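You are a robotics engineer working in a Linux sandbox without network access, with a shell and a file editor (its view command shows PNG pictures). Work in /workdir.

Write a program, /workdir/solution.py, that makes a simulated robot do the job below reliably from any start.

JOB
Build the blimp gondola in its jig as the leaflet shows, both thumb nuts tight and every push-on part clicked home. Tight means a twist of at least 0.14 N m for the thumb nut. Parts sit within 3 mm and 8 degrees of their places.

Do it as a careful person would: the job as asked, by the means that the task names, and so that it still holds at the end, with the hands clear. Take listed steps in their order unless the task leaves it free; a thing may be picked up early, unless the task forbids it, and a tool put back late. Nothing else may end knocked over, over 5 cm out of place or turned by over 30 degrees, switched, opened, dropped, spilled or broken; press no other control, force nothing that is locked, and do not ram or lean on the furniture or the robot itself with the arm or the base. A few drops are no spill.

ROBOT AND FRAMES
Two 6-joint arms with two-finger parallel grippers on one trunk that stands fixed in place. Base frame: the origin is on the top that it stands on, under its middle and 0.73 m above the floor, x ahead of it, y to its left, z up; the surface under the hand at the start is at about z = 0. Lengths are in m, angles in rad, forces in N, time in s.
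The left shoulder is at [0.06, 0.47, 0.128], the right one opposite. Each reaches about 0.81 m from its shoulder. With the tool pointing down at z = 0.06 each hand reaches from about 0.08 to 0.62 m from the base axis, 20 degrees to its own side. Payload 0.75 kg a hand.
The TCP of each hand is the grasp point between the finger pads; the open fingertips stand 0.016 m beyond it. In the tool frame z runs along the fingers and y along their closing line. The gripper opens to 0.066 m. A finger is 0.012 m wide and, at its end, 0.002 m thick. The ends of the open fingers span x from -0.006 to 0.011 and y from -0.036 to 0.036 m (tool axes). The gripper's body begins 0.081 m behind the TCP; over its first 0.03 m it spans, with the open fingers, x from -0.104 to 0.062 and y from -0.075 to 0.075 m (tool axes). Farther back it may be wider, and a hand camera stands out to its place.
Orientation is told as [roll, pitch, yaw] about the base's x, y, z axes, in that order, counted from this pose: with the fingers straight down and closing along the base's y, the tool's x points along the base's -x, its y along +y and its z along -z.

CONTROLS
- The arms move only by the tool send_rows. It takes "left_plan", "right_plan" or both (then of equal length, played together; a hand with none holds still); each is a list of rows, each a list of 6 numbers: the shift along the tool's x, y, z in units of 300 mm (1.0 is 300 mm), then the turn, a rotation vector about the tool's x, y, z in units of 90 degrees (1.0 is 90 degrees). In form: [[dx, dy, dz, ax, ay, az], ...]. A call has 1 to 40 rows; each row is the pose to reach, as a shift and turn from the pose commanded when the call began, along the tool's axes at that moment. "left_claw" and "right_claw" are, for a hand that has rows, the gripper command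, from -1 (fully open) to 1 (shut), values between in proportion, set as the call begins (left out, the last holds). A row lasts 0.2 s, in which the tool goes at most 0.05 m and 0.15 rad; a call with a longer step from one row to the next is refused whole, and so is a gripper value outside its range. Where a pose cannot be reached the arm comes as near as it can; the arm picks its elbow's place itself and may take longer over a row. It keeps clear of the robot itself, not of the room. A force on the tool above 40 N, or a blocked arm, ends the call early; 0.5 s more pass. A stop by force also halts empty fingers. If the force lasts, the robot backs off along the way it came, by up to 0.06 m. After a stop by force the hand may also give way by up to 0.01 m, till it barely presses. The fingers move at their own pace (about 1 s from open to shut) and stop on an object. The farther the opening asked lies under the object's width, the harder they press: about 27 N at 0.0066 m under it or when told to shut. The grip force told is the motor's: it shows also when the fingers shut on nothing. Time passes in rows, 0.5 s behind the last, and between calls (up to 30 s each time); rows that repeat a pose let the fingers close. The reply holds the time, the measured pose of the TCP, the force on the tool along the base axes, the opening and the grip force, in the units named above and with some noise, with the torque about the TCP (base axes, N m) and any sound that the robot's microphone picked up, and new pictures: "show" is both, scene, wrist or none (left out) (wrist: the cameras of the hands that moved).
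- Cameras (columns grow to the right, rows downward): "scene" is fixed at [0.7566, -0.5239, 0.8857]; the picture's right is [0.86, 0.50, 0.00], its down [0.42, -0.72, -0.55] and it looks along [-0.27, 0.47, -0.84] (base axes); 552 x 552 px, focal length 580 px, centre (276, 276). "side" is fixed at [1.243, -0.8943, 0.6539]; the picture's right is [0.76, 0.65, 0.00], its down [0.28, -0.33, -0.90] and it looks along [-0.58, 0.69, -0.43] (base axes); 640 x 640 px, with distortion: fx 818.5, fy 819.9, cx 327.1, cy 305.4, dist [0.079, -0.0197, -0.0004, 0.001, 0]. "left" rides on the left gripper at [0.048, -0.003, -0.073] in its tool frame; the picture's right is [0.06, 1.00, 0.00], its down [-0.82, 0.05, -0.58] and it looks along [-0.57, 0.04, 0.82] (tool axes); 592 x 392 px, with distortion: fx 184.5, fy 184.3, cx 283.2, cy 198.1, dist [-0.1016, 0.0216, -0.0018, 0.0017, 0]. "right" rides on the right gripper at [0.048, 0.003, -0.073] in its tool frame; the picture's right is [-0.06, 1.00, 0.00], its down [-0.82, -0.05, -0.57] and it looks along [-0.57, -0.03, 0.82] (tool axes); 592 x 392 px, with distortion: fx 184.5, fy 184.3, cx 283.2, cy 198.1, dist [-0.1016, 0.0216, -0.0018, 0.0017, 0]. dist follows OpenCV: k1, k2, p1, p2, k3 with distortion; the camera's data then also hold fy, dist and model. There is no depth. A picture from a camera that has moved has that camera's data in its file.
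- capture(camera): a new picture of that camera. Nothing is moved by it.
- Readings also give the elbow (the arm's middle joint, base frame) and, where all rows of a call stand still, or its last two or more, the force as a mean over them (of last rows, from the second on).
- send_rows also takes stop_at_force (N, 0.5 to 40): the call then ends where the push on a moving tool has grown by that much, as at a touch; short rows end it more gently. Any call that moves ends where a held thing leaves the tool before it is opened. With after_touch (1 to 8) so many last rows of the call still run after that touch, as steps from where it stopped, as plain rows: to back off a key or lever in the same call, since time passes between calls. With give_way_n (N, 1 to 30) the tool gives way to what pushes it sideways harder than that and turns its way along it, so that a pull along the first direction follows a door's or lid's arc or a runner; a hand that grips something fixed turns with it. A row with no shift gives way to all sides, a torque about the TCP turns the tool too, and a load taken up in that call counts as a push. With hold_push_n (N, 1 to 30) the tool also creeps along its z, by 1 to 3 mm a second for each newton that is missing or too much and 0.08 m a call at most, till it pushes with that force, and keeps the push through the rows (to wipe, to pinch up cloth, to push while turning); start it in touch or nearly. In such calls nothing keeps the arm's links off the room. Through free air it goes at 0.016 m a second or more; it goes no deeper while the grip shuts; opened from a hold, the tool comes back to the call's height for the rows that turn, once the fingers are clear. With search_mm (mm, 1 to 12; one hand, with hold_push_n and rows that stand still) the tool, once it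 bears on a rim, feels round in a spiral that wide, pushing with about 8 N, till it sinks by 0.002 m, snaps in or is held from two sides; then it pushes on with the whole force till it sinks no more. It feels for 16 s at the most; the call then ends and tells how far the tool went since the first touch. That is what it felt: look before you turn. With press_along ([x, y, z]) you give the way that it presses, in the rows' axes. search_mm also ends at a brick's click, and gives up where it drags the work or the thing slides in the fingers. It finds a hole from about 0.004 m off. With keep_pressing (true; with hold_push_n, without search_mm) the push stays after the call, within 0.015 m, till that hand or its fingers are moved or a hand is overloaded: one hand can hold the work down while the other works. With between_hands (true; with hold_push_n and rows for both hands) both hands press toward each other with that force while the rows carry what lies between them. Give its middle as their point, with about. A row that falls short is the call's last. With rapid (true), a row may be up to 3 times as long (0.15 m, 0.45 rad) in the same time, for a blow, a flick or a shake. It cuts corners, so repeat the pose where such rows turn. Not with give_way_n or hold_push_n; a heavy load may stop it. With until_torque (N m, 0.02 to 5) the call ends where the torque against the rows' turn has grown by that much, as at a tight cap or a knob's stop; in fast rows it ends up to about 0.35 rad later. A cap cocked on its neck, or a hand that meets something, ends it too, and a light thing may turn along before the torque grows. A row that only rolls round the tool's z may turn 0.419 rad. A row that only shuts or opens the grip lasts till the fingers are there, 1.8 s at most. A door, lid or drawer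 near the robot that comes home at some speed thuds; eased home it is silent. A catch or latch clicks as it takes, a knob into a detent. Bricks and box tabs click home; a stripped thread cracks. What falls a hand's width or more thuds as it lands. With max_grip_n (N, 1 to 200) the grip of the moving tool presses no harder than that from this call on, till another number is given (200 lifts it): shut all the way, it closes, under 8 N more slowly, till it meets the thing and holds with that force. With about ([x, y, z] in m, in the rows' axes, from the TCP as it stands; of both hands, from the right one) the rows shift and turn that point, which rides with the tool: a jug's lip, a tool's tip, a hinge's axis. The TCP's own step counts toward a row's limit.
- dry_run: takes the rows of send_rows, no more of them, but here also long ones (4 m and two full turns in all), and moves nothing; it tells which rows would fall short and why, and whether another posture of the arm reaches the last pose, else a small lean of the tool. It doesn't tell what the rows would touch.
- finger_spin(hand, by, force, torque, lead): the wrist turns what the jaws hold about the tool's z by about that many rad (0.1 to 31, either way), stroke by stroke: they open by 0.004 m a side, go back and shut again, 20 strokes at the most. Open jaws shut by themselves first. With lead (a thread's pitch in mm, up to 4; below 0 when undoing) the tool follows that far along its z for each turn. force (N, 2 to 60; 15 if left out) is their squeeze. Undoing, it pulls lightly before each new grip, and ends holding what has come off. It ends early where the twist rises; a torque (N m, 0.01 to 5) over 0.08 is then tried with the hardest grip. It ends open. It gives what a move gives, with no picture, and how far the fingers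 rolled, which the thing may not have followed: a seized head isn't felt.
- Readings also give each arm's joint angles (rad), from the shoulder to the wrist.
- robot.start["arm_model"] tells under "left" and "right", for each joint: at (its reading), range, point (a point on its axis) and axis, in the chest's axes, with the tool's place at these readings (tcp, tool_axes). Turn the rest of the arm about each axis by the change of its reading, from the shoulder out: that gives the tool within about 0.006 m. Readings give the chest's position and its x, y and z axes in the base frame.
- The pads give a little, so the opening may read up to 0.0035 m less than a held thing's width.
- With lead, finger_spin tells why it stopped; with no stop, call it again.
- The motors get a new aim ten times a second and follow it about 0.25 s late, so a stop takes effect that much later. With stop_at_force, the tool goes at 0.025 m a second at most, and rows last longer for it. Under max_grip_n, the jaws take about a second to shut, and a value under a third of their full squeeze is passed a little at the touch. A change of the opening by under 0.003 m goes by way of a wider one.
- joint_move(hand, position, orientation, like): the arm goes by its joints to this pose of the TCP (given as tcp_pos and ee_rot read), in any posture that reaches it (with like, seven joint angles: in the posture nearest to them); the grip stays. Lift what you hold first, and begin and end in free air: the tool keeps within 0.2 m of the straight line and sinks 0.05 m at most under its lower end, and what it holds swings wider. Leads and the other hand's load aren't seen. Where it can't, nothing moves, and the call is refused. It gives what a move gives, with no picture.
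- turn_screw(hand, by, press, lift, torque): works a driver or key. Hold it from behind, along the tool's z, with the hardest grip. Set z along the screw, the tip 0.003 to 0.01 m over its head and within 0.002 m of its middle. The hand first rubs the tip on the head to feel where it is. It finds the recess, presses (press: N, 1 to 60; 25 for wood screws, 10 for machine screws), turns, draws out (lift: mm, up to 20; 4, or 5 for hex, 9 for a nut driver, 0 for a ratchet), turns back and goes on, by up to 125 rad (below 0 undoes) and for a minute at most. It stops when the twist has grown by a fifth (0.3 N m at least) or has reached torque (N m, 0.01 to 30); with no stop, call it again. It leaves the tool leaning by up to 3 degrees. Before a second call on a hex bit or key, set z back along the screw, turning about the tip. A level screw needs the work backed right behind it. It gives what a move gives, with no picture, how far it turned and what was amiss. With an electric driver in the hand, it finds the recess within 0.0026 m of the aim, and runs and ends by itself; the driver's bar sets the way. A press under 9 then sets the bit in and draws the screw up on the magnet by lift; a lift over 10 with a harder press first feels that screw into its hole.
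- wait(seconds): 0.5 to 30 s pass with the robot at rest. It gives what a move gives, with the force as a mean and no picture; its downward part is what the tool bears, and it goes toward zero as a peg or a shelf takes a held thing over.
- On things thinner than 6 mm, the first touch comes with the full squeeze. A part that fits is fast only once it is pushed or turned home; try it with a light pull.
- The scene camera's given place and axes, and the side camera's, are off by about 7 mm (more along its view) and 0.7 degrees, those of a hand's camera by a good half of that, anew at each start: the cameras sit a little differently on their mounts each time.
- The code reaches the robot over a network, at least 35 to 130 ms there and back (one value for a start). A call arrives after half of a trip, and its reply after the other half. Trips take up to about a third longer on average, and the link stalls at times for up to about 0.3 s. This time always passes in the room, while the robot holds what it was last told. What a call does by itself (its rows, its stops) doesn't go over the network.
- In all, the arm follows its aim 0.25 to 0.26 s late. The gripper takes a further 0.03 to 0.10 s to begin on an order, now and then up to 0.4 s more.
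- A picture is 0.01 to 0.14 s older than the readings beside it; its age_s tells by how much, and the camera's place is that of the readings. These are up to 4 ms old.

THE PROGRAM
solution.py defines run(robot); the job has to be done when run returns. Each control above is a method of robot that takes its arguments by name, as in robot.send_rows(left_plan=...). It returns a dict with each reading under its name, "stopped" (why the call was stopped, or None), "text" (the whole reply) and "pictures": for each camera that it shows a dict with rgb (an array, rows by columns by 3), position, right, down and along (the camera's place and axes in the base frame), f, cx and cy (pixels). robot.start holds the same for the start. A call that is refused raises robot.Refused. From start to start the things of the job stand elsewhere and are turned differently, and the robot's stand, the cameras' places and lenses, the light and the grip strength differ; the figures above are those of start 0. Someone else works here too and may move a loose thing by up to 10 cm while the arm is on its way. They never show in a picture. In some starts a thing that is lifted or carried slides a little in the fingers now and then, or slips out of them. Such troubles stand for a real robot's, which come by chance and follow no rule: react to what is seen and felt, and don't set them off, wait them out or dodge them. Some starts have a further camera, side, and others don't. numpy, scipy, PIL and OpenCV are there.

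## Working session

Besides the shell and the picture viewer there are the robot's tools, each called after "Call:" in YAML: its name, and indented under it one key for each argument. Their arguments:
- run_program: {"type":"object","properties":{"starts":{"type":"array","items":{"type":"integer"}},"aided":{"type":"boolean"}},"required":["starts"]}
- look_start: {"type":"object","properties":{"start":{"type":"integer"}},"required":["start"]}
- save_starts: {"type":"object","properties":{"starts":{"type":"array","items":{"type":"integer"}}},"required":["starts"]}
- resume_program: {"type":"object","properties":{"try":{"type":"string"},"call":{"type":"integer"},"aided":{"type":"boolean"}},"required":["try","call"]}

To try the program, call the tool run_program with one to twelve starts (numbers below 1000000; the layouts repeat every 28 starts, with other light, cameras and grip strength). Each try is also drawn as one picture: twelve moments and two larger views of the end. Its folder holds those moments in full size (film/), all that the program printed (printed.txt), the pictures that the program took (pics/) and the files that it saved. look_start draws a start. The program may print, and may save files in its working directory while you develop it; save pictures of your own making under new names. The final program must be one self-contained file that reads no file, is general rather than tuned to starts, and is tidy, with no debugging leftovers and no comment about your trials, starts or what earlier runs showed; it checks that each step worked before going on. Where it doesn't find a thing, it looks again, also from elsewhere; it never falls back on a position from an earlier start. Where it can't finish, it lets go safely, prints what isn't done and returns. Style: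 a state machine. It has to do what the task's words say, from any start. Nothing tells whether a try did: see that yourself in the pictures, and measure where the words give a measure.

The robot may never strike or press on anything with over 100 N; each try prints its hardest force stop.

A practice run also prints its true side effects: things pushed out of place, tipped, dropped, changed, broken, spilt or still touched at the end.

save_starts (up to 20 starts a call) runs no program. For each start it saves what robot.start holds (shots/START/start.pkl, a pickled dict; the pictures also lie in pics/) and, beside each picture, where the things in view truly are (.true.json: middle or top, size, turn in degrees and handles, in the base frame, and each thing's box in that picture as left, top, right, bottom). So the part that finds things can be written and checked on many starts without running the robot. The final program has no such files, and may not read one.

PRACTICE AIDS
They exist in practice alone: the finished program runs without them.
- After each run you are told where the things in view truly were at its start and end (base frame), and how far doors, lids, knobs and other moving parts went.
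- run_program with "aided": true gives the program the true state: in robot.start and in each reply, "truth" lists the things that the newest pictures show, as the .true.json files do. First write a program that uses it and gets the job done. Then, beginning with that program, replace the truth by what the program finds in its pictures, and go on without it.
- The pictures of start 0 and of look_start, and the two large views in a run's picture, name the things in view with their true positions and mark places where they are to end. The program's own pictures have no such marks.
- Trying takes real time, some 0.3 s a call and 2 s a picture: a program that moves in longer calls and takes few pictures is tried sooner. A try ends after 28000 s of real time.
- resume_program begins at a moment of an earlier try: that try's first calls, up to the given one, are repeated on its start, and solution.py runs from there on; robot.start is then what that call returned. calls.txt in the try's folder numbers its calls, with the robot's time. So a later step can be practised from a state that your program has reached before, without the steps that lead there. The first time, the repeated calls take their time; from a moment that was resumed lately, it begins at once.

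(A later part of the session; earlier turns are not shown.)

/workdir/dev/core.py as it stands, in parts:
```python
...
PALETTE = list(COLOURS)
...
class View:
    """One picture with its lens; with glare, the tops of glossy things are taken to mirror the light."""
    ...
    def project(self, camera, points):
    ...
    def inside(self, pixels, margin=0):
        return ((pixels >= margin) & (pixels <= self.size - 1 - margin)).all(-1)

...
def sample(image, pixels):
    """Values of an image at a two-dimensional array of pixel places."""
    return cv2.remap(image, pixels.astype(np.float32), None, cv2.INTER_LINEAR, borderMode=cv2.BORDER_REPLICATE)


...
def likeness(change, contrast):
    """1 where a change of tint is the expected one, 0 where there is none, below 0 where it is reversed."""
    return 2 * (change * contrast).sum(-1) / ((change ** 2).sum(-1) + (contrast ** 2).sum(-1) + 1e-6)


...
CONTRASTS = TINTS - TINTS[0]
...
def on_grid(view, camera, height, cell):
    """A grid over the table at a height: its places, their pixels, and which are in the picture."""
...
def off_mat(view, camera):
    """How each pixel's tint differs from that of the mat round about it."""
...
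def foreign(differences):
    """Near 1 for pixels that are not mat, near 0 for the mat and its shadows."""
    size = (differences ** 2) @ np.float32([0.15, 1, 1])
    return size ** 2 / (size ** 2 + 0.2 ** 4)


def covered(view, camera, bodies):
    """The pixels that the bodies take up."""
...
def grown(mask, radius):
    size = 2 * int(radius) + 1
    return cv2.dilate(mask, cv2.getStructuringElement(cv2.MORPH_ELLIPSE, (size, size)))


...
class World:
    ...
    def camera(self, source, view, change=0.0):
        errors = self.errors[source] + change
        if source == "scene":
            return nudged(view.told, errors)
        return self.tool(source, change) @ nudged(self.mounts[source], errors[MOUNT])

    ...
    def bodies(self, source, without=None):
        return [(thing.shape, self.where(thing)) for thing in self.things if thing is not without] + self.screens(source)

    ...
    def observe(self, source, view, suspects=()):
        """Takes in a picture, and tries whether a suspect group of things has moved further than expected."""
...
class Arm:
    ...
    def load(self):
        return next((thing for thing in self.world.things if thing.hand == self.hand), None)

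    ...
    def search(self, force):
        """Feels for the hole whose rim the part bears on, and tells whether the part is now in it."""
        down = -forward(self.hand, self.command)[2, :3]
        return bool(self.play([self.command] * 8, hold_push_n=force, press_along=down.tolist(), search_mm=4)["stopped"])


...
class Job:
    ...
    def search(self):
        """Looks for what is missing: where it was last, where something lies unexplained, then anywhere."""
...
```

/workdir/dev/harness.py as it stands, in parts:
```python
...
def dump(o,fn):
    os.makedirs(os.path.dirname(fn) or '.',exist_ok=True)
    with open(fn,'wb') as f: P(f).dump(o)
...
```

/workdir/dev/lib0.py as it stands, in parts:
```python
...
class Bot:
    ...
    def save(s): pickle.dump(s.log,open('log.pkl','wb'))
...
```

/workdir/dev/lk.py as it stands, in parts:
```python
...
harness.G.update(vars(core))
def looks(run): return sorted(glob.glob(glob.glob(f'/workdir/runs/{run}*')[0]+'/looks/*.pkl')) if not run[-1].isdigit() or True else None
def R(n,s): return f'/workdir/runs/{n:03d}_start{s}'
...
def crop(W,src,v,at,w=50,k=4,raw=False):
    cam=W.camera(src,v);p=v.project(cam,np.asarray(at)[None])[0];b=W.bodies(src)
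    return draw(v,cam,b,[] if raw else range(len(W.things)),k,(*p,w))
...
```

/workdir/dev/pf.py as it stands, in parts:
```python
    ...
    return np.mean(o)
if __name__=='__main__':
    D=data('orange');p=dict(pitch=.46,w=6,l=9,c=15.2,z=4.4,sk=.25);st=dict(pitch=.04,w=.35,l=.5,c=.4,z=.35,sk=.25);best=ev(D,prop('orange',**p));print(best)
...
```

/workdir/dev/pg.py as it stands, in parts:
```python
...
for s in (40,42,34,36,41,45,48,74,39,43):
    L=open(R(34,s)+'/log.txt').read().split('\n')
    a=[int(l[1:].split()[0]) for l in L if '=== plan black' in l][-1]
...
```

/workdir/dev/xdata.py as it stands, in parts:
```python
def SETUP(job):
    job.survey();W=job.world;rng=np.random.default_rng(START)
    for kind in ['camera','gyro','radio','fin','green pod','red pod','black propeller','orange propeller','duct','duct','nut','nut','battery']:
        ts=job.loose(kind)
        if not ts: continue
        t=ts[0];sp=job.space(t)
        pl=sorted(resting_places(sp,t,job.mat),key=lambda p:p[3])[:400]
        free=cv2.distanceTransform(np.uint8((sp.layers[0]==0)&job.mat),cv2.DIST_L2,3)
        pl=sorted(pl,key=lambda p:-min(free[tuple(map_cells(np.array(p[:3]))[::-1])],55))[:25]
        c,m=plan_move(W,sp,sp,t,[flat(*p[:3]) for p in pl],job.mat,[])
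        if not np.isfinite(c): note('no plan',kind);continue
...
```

```bash
cd /workdir/dev; export OMP_NUM_THREADS=1 OPENBLAS_NUM_THREADS=1; cat > dd.py <<'E'
from lk import *
import re
def drops():
    out=[]
    for s in (16,22,24,25,27):
        for l in open(R(37,s)+'/log.txt'):
            m=re.search(r'DROPPED (.*) at (\S+) (\S+) looks (\d+) (\d+)',l)
            if m:
                fs=[f for f in sorted(glob.glob(R(37,s)+'/looks/*')) if int(m[4])<int(f.split('/')[-1][:4])<=int(m[5])]
                out.append(dict(s=s,kind=m[1],spot=np.array([float(m[2]),float(m[3])]),files=fs))
    return out
def views(d):
    V=[]
    for f in d['files']:
        W,src,pic=harness.load(f);v=View(pic);W.observe(src,v);V.append((W,src,v,pic))
    return V
if __name__=='__main__':
    D=drops();print(len(D));T={}
    for i,d in enumerate(D):
        V=views(d);best=[]
        for W,src,v,_ in V:
            cam=W.camera(src,v);known=grown(covered(v,cam,W.bodies(src)),2)
            places,pixels,seen=on_grid(v,cam,.01,.003)
            om=off_mat(v,cam);col={'camera':'grey','gyro':'pink','radio':'blue','fin':'red','duct':'white','nut':'yellow','battery':'purple'}.get(d['kind'],d['kind'].split()[0])
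            lk=np.maximum(likeness(om,CONTRASTS[PALETTE.index(col)]),0)**3*foreign(om)*(1-known)
            m=cv2.GaussianBlur(sample(np.float32(lk),pixels)*seen,(0,0),3)*np.exp(-((places[...,:2]-d['spot'])**2).sum(2)/.15**2)
            best.append(m)
        m=sum(best);d['at']=places.reshape(-1,3)[m.argmax()]
        ims=[crop(W,src,v,d['at'],w=36,k=3,raw=True) for W,src,v,_ in V if v.inside(v.project(W.camera(src,v),d['at'][None]))[0]][:2]
        ims+=[np.zeros((216,216,3),np.uint8)]*(2-len(ims));im=np.hstack(ims);cv2.putText(im,f"{i} {d['s']}",(3,14),0,.5,(255,255,255))
        T.setdefault(d['kind'].split()[-1],[]).append(im)
    pickle.dump(D,open('v/drops.pkl','wb'))
    save('v/a.png',T['camera']+T['gyro']+T['radio']+T['fin'],4);save('v/b.png',T['pod']+T['propeller'],4);save('v/c.png',T['duct']+T['nut']+T['battery'],4)
E
python3 dd.py; grep -h -E "failed|no plan" ../runs/037*/log.txt
```

```text
63
[123 372s] failed duct the duct isn't where it was
[82 247s] failed red pod the red pod isn't where it was
```

```bash
cd /workdir; wc -l src/*
```

```text
    12 src/_head.py
    83 src/a_geometry.py
    92 src/b_solids.py
    89 src/c_shapes.py
   166 src/d_vision.py
    68 src/e_kinematics.py
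   204 src/f_finding.py
   285 src/g_world.py
    82 src/h_space.py
   167 src/i_planning.py
   184 src/j_arm.py
    95 src/k_stock.py
   481 src/m_job.py
  2008 total
```

View /workdir/dev/v/a.png

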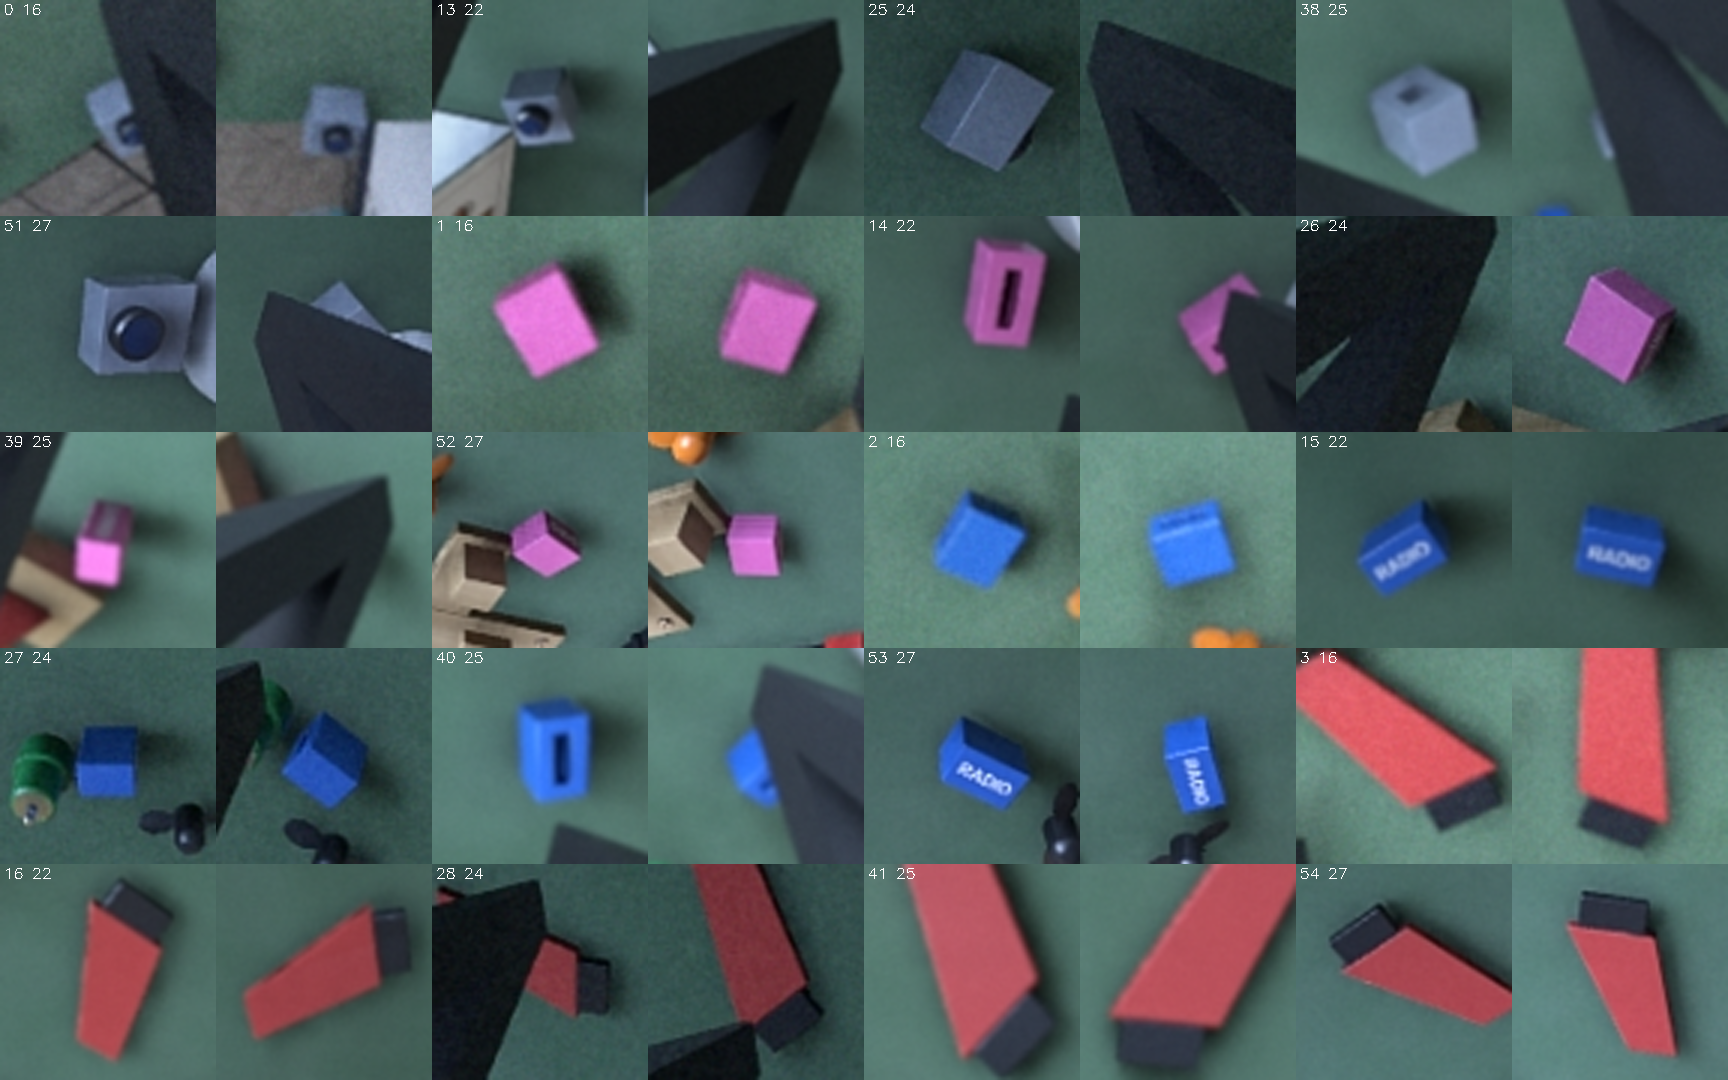

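View /workdir/dev/v/b.png

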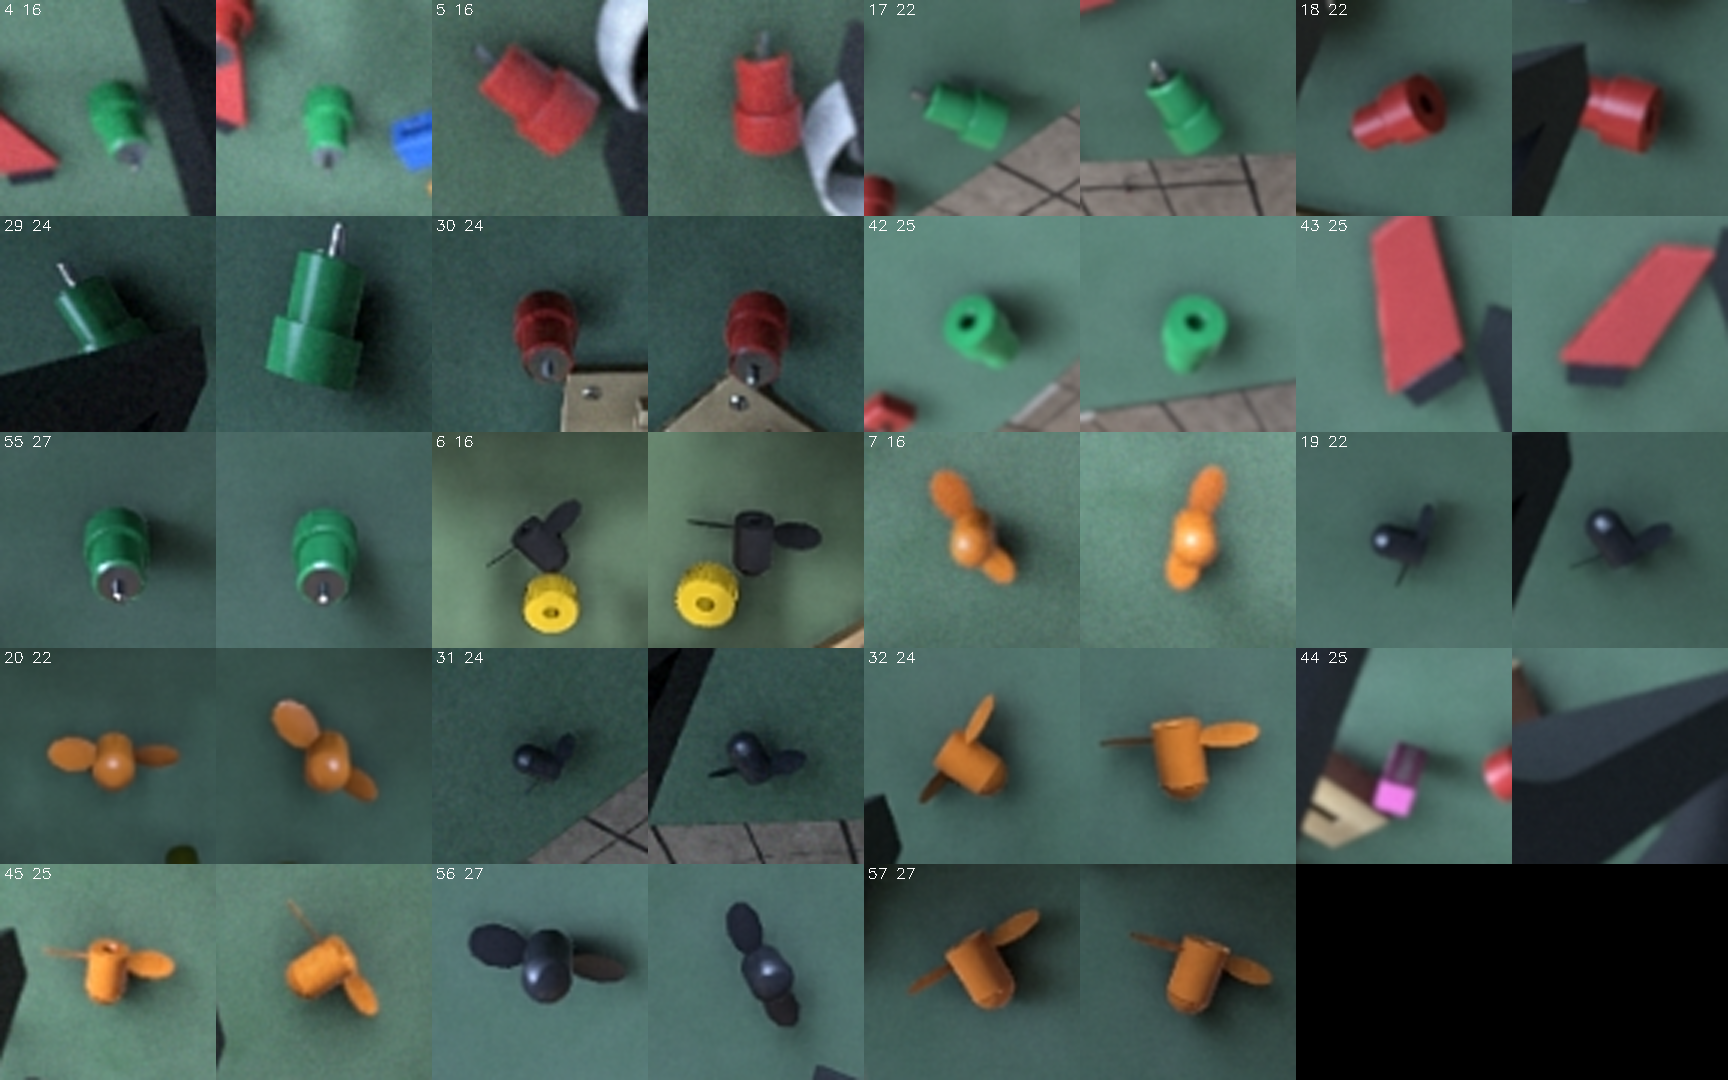

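View /workdir/dev/v/c.png

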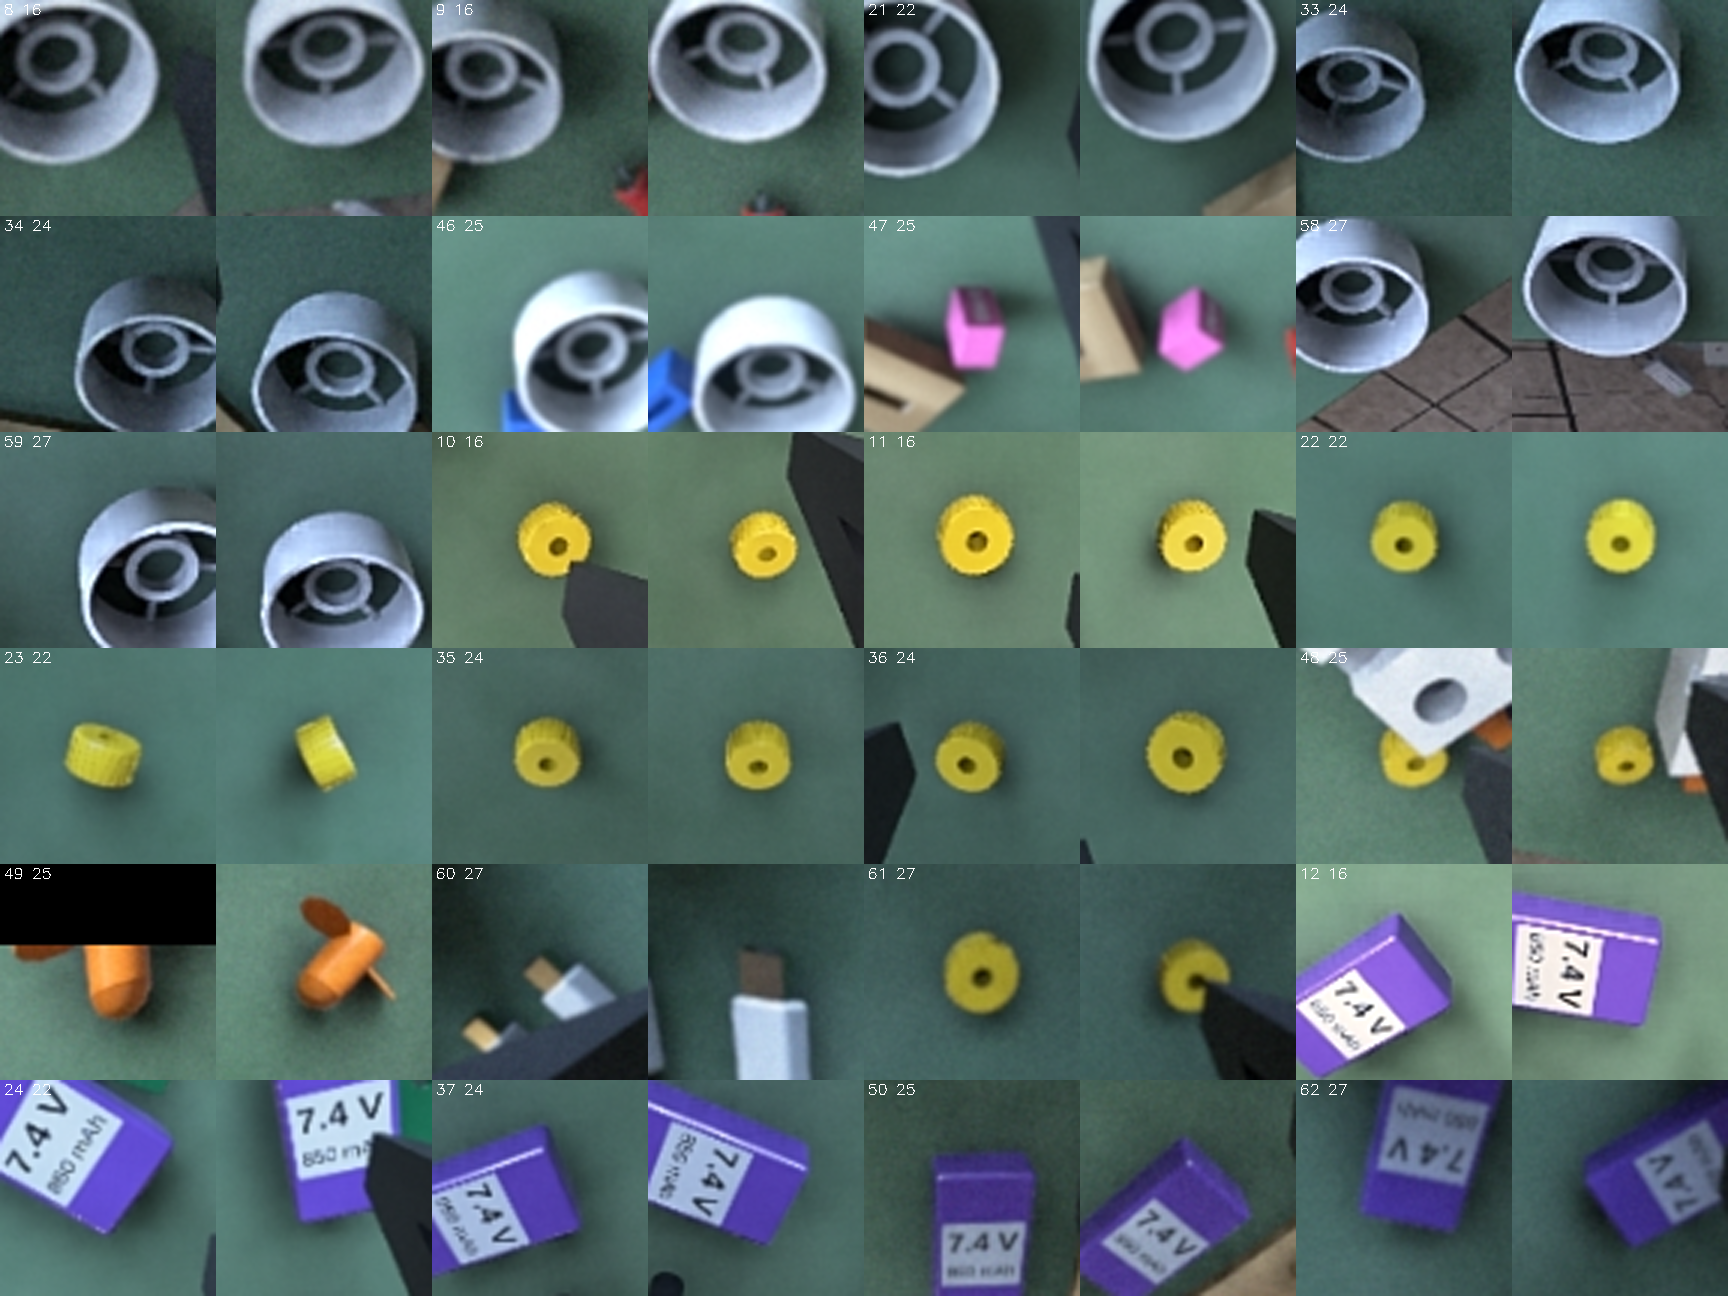

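```bash
cd /workdir/src; cat _head.py a_geometry.py b_solids.py c_shapes.py
```

```text
"""Builds the blimp gondola in its jig."""

import collections
import contextlib
import copy
import itertools

import cv2
import numpy as np
from scipy.optimize import linear_sum_assignment
from scipy.spatial import ConvexHull
from scipy.spatial.transform import Rotation
MM = 0.001
UP = np.array([0.0, 0.0, 1.0])
TOOL_DOWN = np.diag([-1.0, 1.0, -1.0])


def unit(v):
    v = np.asarray(v, float)
    return v / np.maximum(np.linalg.norm(v, axis=-1, keepdims=True), 1e-12)


def wrap(angle):
    return (angle + np.pi) % (2 * np.pi) - np.pi


def turn(vector):
    """Rotation matrix of a rotation vector."""
    return cv2.Rodrigues(np.asarray(vector, float))[0]


def turn_of(matrix):
    """Rotation vector of a rotation matrix."""
    return Rotation.from_matrix(matrix[:3, :3]).as_rotvec()


def rot_x(a):
    c, s = np.cos(a), np.sin(a)
    return np.array([[1, 0, 0], [0, c, -s], [0, s, c]])


def rot_y(a):
    c, s = np.cos(a), np.sin(a)
    return np.array([[c, 0, s], [0, 1, 0], [-s, 0, c]])


def rot_z(a):
    c, s = np.cos(a), np.sin(a)
    return np.array([[c, -s, 0], [s, c, 0], [0, 0, 1]])


def frame(rotation=None, position=(0, 0, 0)):
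    pose = np.eye(4)
    if rotation is not None:
        pose[:3, :3] = rotation
    pose[:3, 3] = position
    return pose


def flat(x, y, yaw=0.0, z=0.0):
    """Pose of something that stands upright."""
    return frame(rot_z(yaw), (x, y, z))


def inverse(pose):
    return frame(pose[:3, :3].T, -pose[:3, :3].T @ pose[:3, 3])


def apply(pose, points):
    return np.asarray(points, float) @ pose[:3, :3].T + pose[:3, 3]


def shifted(pose, shift):
    return frame(pose[:3, :3], pose[:3, 3] + shift)


def raised(pose, height):
    return shifted(pose, UP * height)


def nudged(pose, twist):
    """The pose turned about its own origin and shifted; twist is (turn, shift) in base axes."""
    return frame(turn(twist[:3]) @ pose[:3, :3], pose[:3, 3] + twist[3:])


def twist_between(a, b):
    return np.r_[turn_of(b[:3, :3] @ a[:3, :3].T), b[:3, 3] - a[:3, 3]]


def yaw_of(pose):
    return np.arctan2(pose[1, 0], pose[0, 0])


def tilt_of(pose):
    return np.arccos(np.clip(pose[2, 2], -1, 1))
class Solid:
    """A convex body of one colour, given by its corners in mm, less any convex cuts."""

    def __init__(self, corners, colour=None, cuts=()):
        corners = np.asarray(corners, float) * MM
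        hull = ConvexHull(corners)
        _, first, face = np.unique(np.round(hull.equations * [1e3, 1e3, 1e3, 1e5]) + 0.0, axis=0,
                                   return_index=True, return_inverse=True)
        face = face.ravel()
        self.normals, self.offsets = hull.equations[first, :3], hull.equations[first, 3]
        self.corners = corners[hull.vertices]
        self.colour, self.cuts = colour, list(cuts)
        self.centre = (corners.min(0) + corners.max(0)) / 2
        self.radius = np.linalg.norm(corners - self.centre, axis=1).max()
        rows = []
        for i, others in enumerate(hull.neighbors):
            for k, j in enumerate(others):
                if j > i and face[i] != face[j]:
                    a, b = corners[np.delete(hull.simplices[i], k)]
                    count = max(1, round(np.linalg.norm(b - a) / 0.002))
                    for share in (np.arange(count) + 0.5) / count:
                        rows.append(np.r_[a + (b - a) * share, unit(b - a),
                                          self.normals[face[i]], self.normals[face[j]]])
        self.edges = np.array(rows)

    def moved(self, pose):
        return Solid(apply(pose, self.corners) / MM, self.colour, [cut.moved(pose) for cut in self.cuts])

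    def span(self, origin, rays, shrink):
        """Where each ray enters and leaves the uncut body, and through which faces."""
        slope = rays @ self.normals.T
        slope[np.abs(slope) < 1e-9] = 1e-9
        reach = -(self.normals @ origin + self.offsets + shrink) / slope
        near, far = np.where(slope < 0, reach, -np.inf), np.where(slope > 0, reach, np.inf)
        i, j, rows = near.argmax(1), far.argmin(1), np.arange(len(rays))
        return near[rows, i], far[rows, j], i, j

    def hit(self, origin, rays):
        """Distance and surface normal at which each ray meets the body."""
        near, far, face, _ = self.span(origin, rays, 3e-5)
        normal = self.normals[face]
        for cut in self.cuts:
            start, end, _, face = cut.span(origin, rays, -3e-5)
            inside = (start <= near) & (near < end)
            near = np.where(inside, end, near)
            normal[inside] = -cut.normals[face[inside]]
        return np.where((near < far) & (near > 0), near, np.inf), normal


def box(xs, ys, zs, colour=None, cuts=()):
    return Solid(list(itertools.product(xs, ys, zs)), colour, cuts)


def lathe(profile, colour=None, at=(0, 0), cuts=()):
    """A round body about a vertical axis from (radius, height) pairs."""
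    sides = 24 if max(r for r, _ in profile) < 15 else 48
    angles = np.arange(sides) * 2 * np.pi / sides
    grow = 2 / (1 + np.cos(np.pi / sides))
    return Solid([(at[0] + r * grow * np.cos(a), at[1] + r * grow * np.sin(a), z)
                  for r, z in profile for a in angles], colour, cuts)


def rod(radius, zs, colour=None, at=(0, 0), cuts=()):
    return lathe([(radius, z) for z in zs], colour, at, cuts)


class Shape:
    """Solids that make up one thing, with points along all their edges."""

    def __init__(self, *solids):
        self.solids = solids
        bodies = [(body, body is not solid) for solid in solids for body in [solid] + solid.cuts]
        edges = np.vstack([body.edges for body, _ in bodies])
        self.points, self.tangents, self.side_a, self.side_b = np.hsplit(edges, 4)
        self.hollow = np.concatenate([np.full(len(body.edges), cut) for body, cut in bodies])
        self.outward = unit(self.side_a + self.side_b) * ~self.hollow[:, None]
        self.sharp = (self.side_a * self.side_b).sum(1) < 0.8
        corners = np.vstack([solid.corners for solid in solids])
        self.low, self.high = corners.min(0), corners.max(0)
        self.centre = (self.low + self.high) / 2
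        self.radius = np.linalg.norm(corners - self.centre, axis=1).max()

    def gap(self, points):
        """How far points lie beside the thing, seen from above."""
        return np.min([np.linalg.norm(np.maximum(np.maximum(solid.corners.min(0) - points, points - solid.corners.max(0)), 0)[..., :2], axis=-1)
                       for solid in self.solids], 0)

    def outline(self, eye):
        """Indices of the edge points that may show as an edge from this place."""
        sight = eye - self.points
        a, b = (self.side_a * sight).sum(1) > 0, (self.side_b * sight).sum(1) > 0
        return np.flatnonzero(np.where(self.hollow, self.sharp, (a != b) | (self.sharp & a)))
COLOURS = {
    "mat": (85, 120, 92), "unknown": (90, 90, 90), "paper": (135, 135, 138), "wood": (175, 145, 108),
    "white": (205, 205, 212), "black": (48, 48, 56), "steel": (135, 135, 138), "orange": (225, 115, 40),
    "yellow": (225, 200, 45), "brass": (120, 100, 30), "purple": (95, 55, 165), "board": (28, 105, 62),
    "green": (32, 130, 72), "red": (170, 42, 42), "pink": (215, 95, 170), "blue": (35, 90, 190),
    "grey": (115, 120, 140), "glare": (160, 185, 180),
}
SIDES = (-1, 1)


def pod(colour):
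    return Shape(rod(12, (0, 14), colour), rod(9, (14, 31), colour), rod(7.5, (31, 31.5), "steel"),
                 rod(2, (31.5, 41), "steel"))


def propeller(colour):
    rim = [(6 * np.sin(a), 14.8 + 9 * np.cos(a), skin) for a in np.arange(16) * np.pi / 8 for skin in (-0.25, 0.25)]
    blade = rim @ rot_y(0.44).T + [0, 0, 3.9]
    return Shape(lathe([(7, 0), (7, 15), (6.3, 18), (4.4, 20.5), (1.5, 22)], colour),
                 *[Solid(blade * [s, s, 1], colour) for s in SIDES])


def fin(root):
    return Solid([(x, y, root + z) for x, z in ((-15, 0), (15, 0), (-33, 52), (-14, 52)) for y in (-3, 3)], "red")


def finger(side):
    """A finger in the tool's axes, with its tip's inner face at y = 0."""
    def slab(*levels):
        return Solid([(x, side * y, z) for z, xs, ys in levels for x in xs for y in ys], "unknown")

    return Shape(slab((16.5, (-3, 7.7), (-0.3, 2)), (-28, (-19, 21), (3.5, 22))),
                 slab((-24, (-18, 22), (3.3, 19)), (-32, (-24, 29), (4, 25)), (-44, (-29, 30), (5, 28)),
                      (-66, (-21, 24), (7, 28))))


STAND = box((-28, 28), (-25, 25), (0, 18), "wood")
SHAPES = {
    "jig": Shape(
        box((-120, 120), (-50, 50), (0, 8), "wood"), box((24, 56), (-115, 115), (0, 8), "wood"),
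        Solid([(x, y, z) for x, y in ((104, -22), (104, 22), (118, 0)) for z in (8, 8.2)], "orange"),
        *[box((29, 51), (s * 89, s * 111), (8, 30), "wood") for s in SIDES],
        *[box(xs, (s * 29, s * 37), (8, 18), "wood") for s in SIDES for xs in ((-89, -59), (59, 89))],
        *[box(xs, (s * 20, s * 29), (8, 18), "wood") for s in SIDES for xs in ((-89, -81), (81, 89))],
        *[rod(4, (8, 9.5), "steel", (e * 108, s * 40)) for s in SIDES for e in SIDES]),
    "hull": Shape(
        box((-80, 80), (-28, 28), (0, 30), "white", [
            box((-55.5, 7.5), (-17.5, 17.5), (20, 30)), box((33.6, 46.4), (-28, 28), (22, 30)),
            *[rod(7.3, (16, 30), at=(66, s * 13)) for s in SIDES]]),
        box((-116, -80), (-12, 12), (0, 24), "white", [box((-111.8, -87), (-3.5, 3.5), (10, 24))]),
        box((80, 106), (-15, 15), (0, 18), "orange"), box((90, 98), (-4, 4), (18, 26), "black"),
        *[rod(2.5, (30, 57), "steel", (x, 0)) for x in (-66, 18)]),
    "battery": Shape(box((-30.4, 30.4), (-16.4, 16.4), (0, 20), "purple"), box((-13.5, 13.5), (-14, 14), (20, 20.1), "white")),
    "slug": Shape(lathe([(6, 0), (7, 1), (7, 29), (6, 30)], "brass")),
    "spacer": Shape(rod(7, (0, 16), "black", cuts=[rod(3.2, (0, 16))])),
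    "nut": Shape(rod(11, (0, 12), "yellow", cuts=[rod(3, (0, 12))])),
    "board": Shape(
        box((-54, 54), (-25, 25), (0, 2), "board", [rod(3.5, (0, 2), at=(s * 42, 0)) for s in SIDES]),
        *[box((-26, 26), (s * 20, s * 25), (2, 9), "black") for s in SIDES],
        box((12, 16), (-8, 8), (2, 10), "blue"), box((-16, -12), (-8, 8), (2, 10), "pink"),
        box((-52, -44), (14, 23), (2, 5), "white"), box((44, 52), (-23, -14), (2, 5), "steel"),
        *[box((e * x, e * (x + 2.5)), (s * 16, s * 20), (2, 2.6), "black")
          for x in (30.75, 35.75) for s in SIDES for e in SIDES]),
    "boom": Shape(
        box((-6, 6), (-88, 88), (0, 12), "black"),
        *[box((-9, 9), (s * 29, s * 34), (0, 14), "black") for s in SIDES],
        box((-12, 12), (88, 112), (0, 12), "red"), box((-12, 12), (-112, -88), (0, 12), "green"),
        *[rod(4, (12, 22), "steel", (0, s * 100)) for s in SIDES]),
    "duct": Shape(rod(29, (0, 27), "white", cuts=[rod(27, (0, 27))]),
                  rod(13, (0, 8), "white", cuts=[rod(9.4, (0, 8))])),
    "red pod": pod("red"), "green pod": pod("green"),
    "orange propeller": propeller("orange"), "black propeller": propeller("black"),
    "gyro": Shape(box((-7.9, 7.9), (-12.9, 12.9), (0.1, 21.9), "pink")),
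    "radio": Shape(box((-7.9, 7.9), (-12.9, 12.9), (0.1, 21.9), "blue")),
    "camera": Shape(box((-9.9, 9.9), (-11.9, 11.9), (0.1, 25.9), "grey"),
                    Solid([(x, 7 * np.cos(a), 17 + 7 * np.sin(a)) for x in (10, 16)
                           for a in np.arange(24) * np.pi / 12], "black")),
    "fin": Shape(fin(0)), "stand": Shape(STAND), "fin in stand": Shape(STAND, fin(18)),
    "leaflet": Shape(Solid([(x - back, y, z) for x, z in ((0, 0), (-132, 272)) for y in (-212, 212) for back in (0, 3)], "paper")),
}
# A round part that has toppled counts as a kind of its own: what it is when upright, and how it lies in its new axes.
TOPPLED = {"lying " + kind: (kind, frame(rot_y(np.pi / 2), (-SHAPES[kind].centre[2], 0, SHAPES[kind].high[0])))
           for kind in ("slug", "spacer")}
SHAPES.update({name: Shape(*[solid.moved(pose) for solid in SHAPES[kind].solids]) for name, (kind, pose) in TOPPLED.items()})
FINGERS = [finger(side) for side in SIDES]


def upright(kind):
    return TOPPLED[kind][0] if kind in TOPPLED else kind
```

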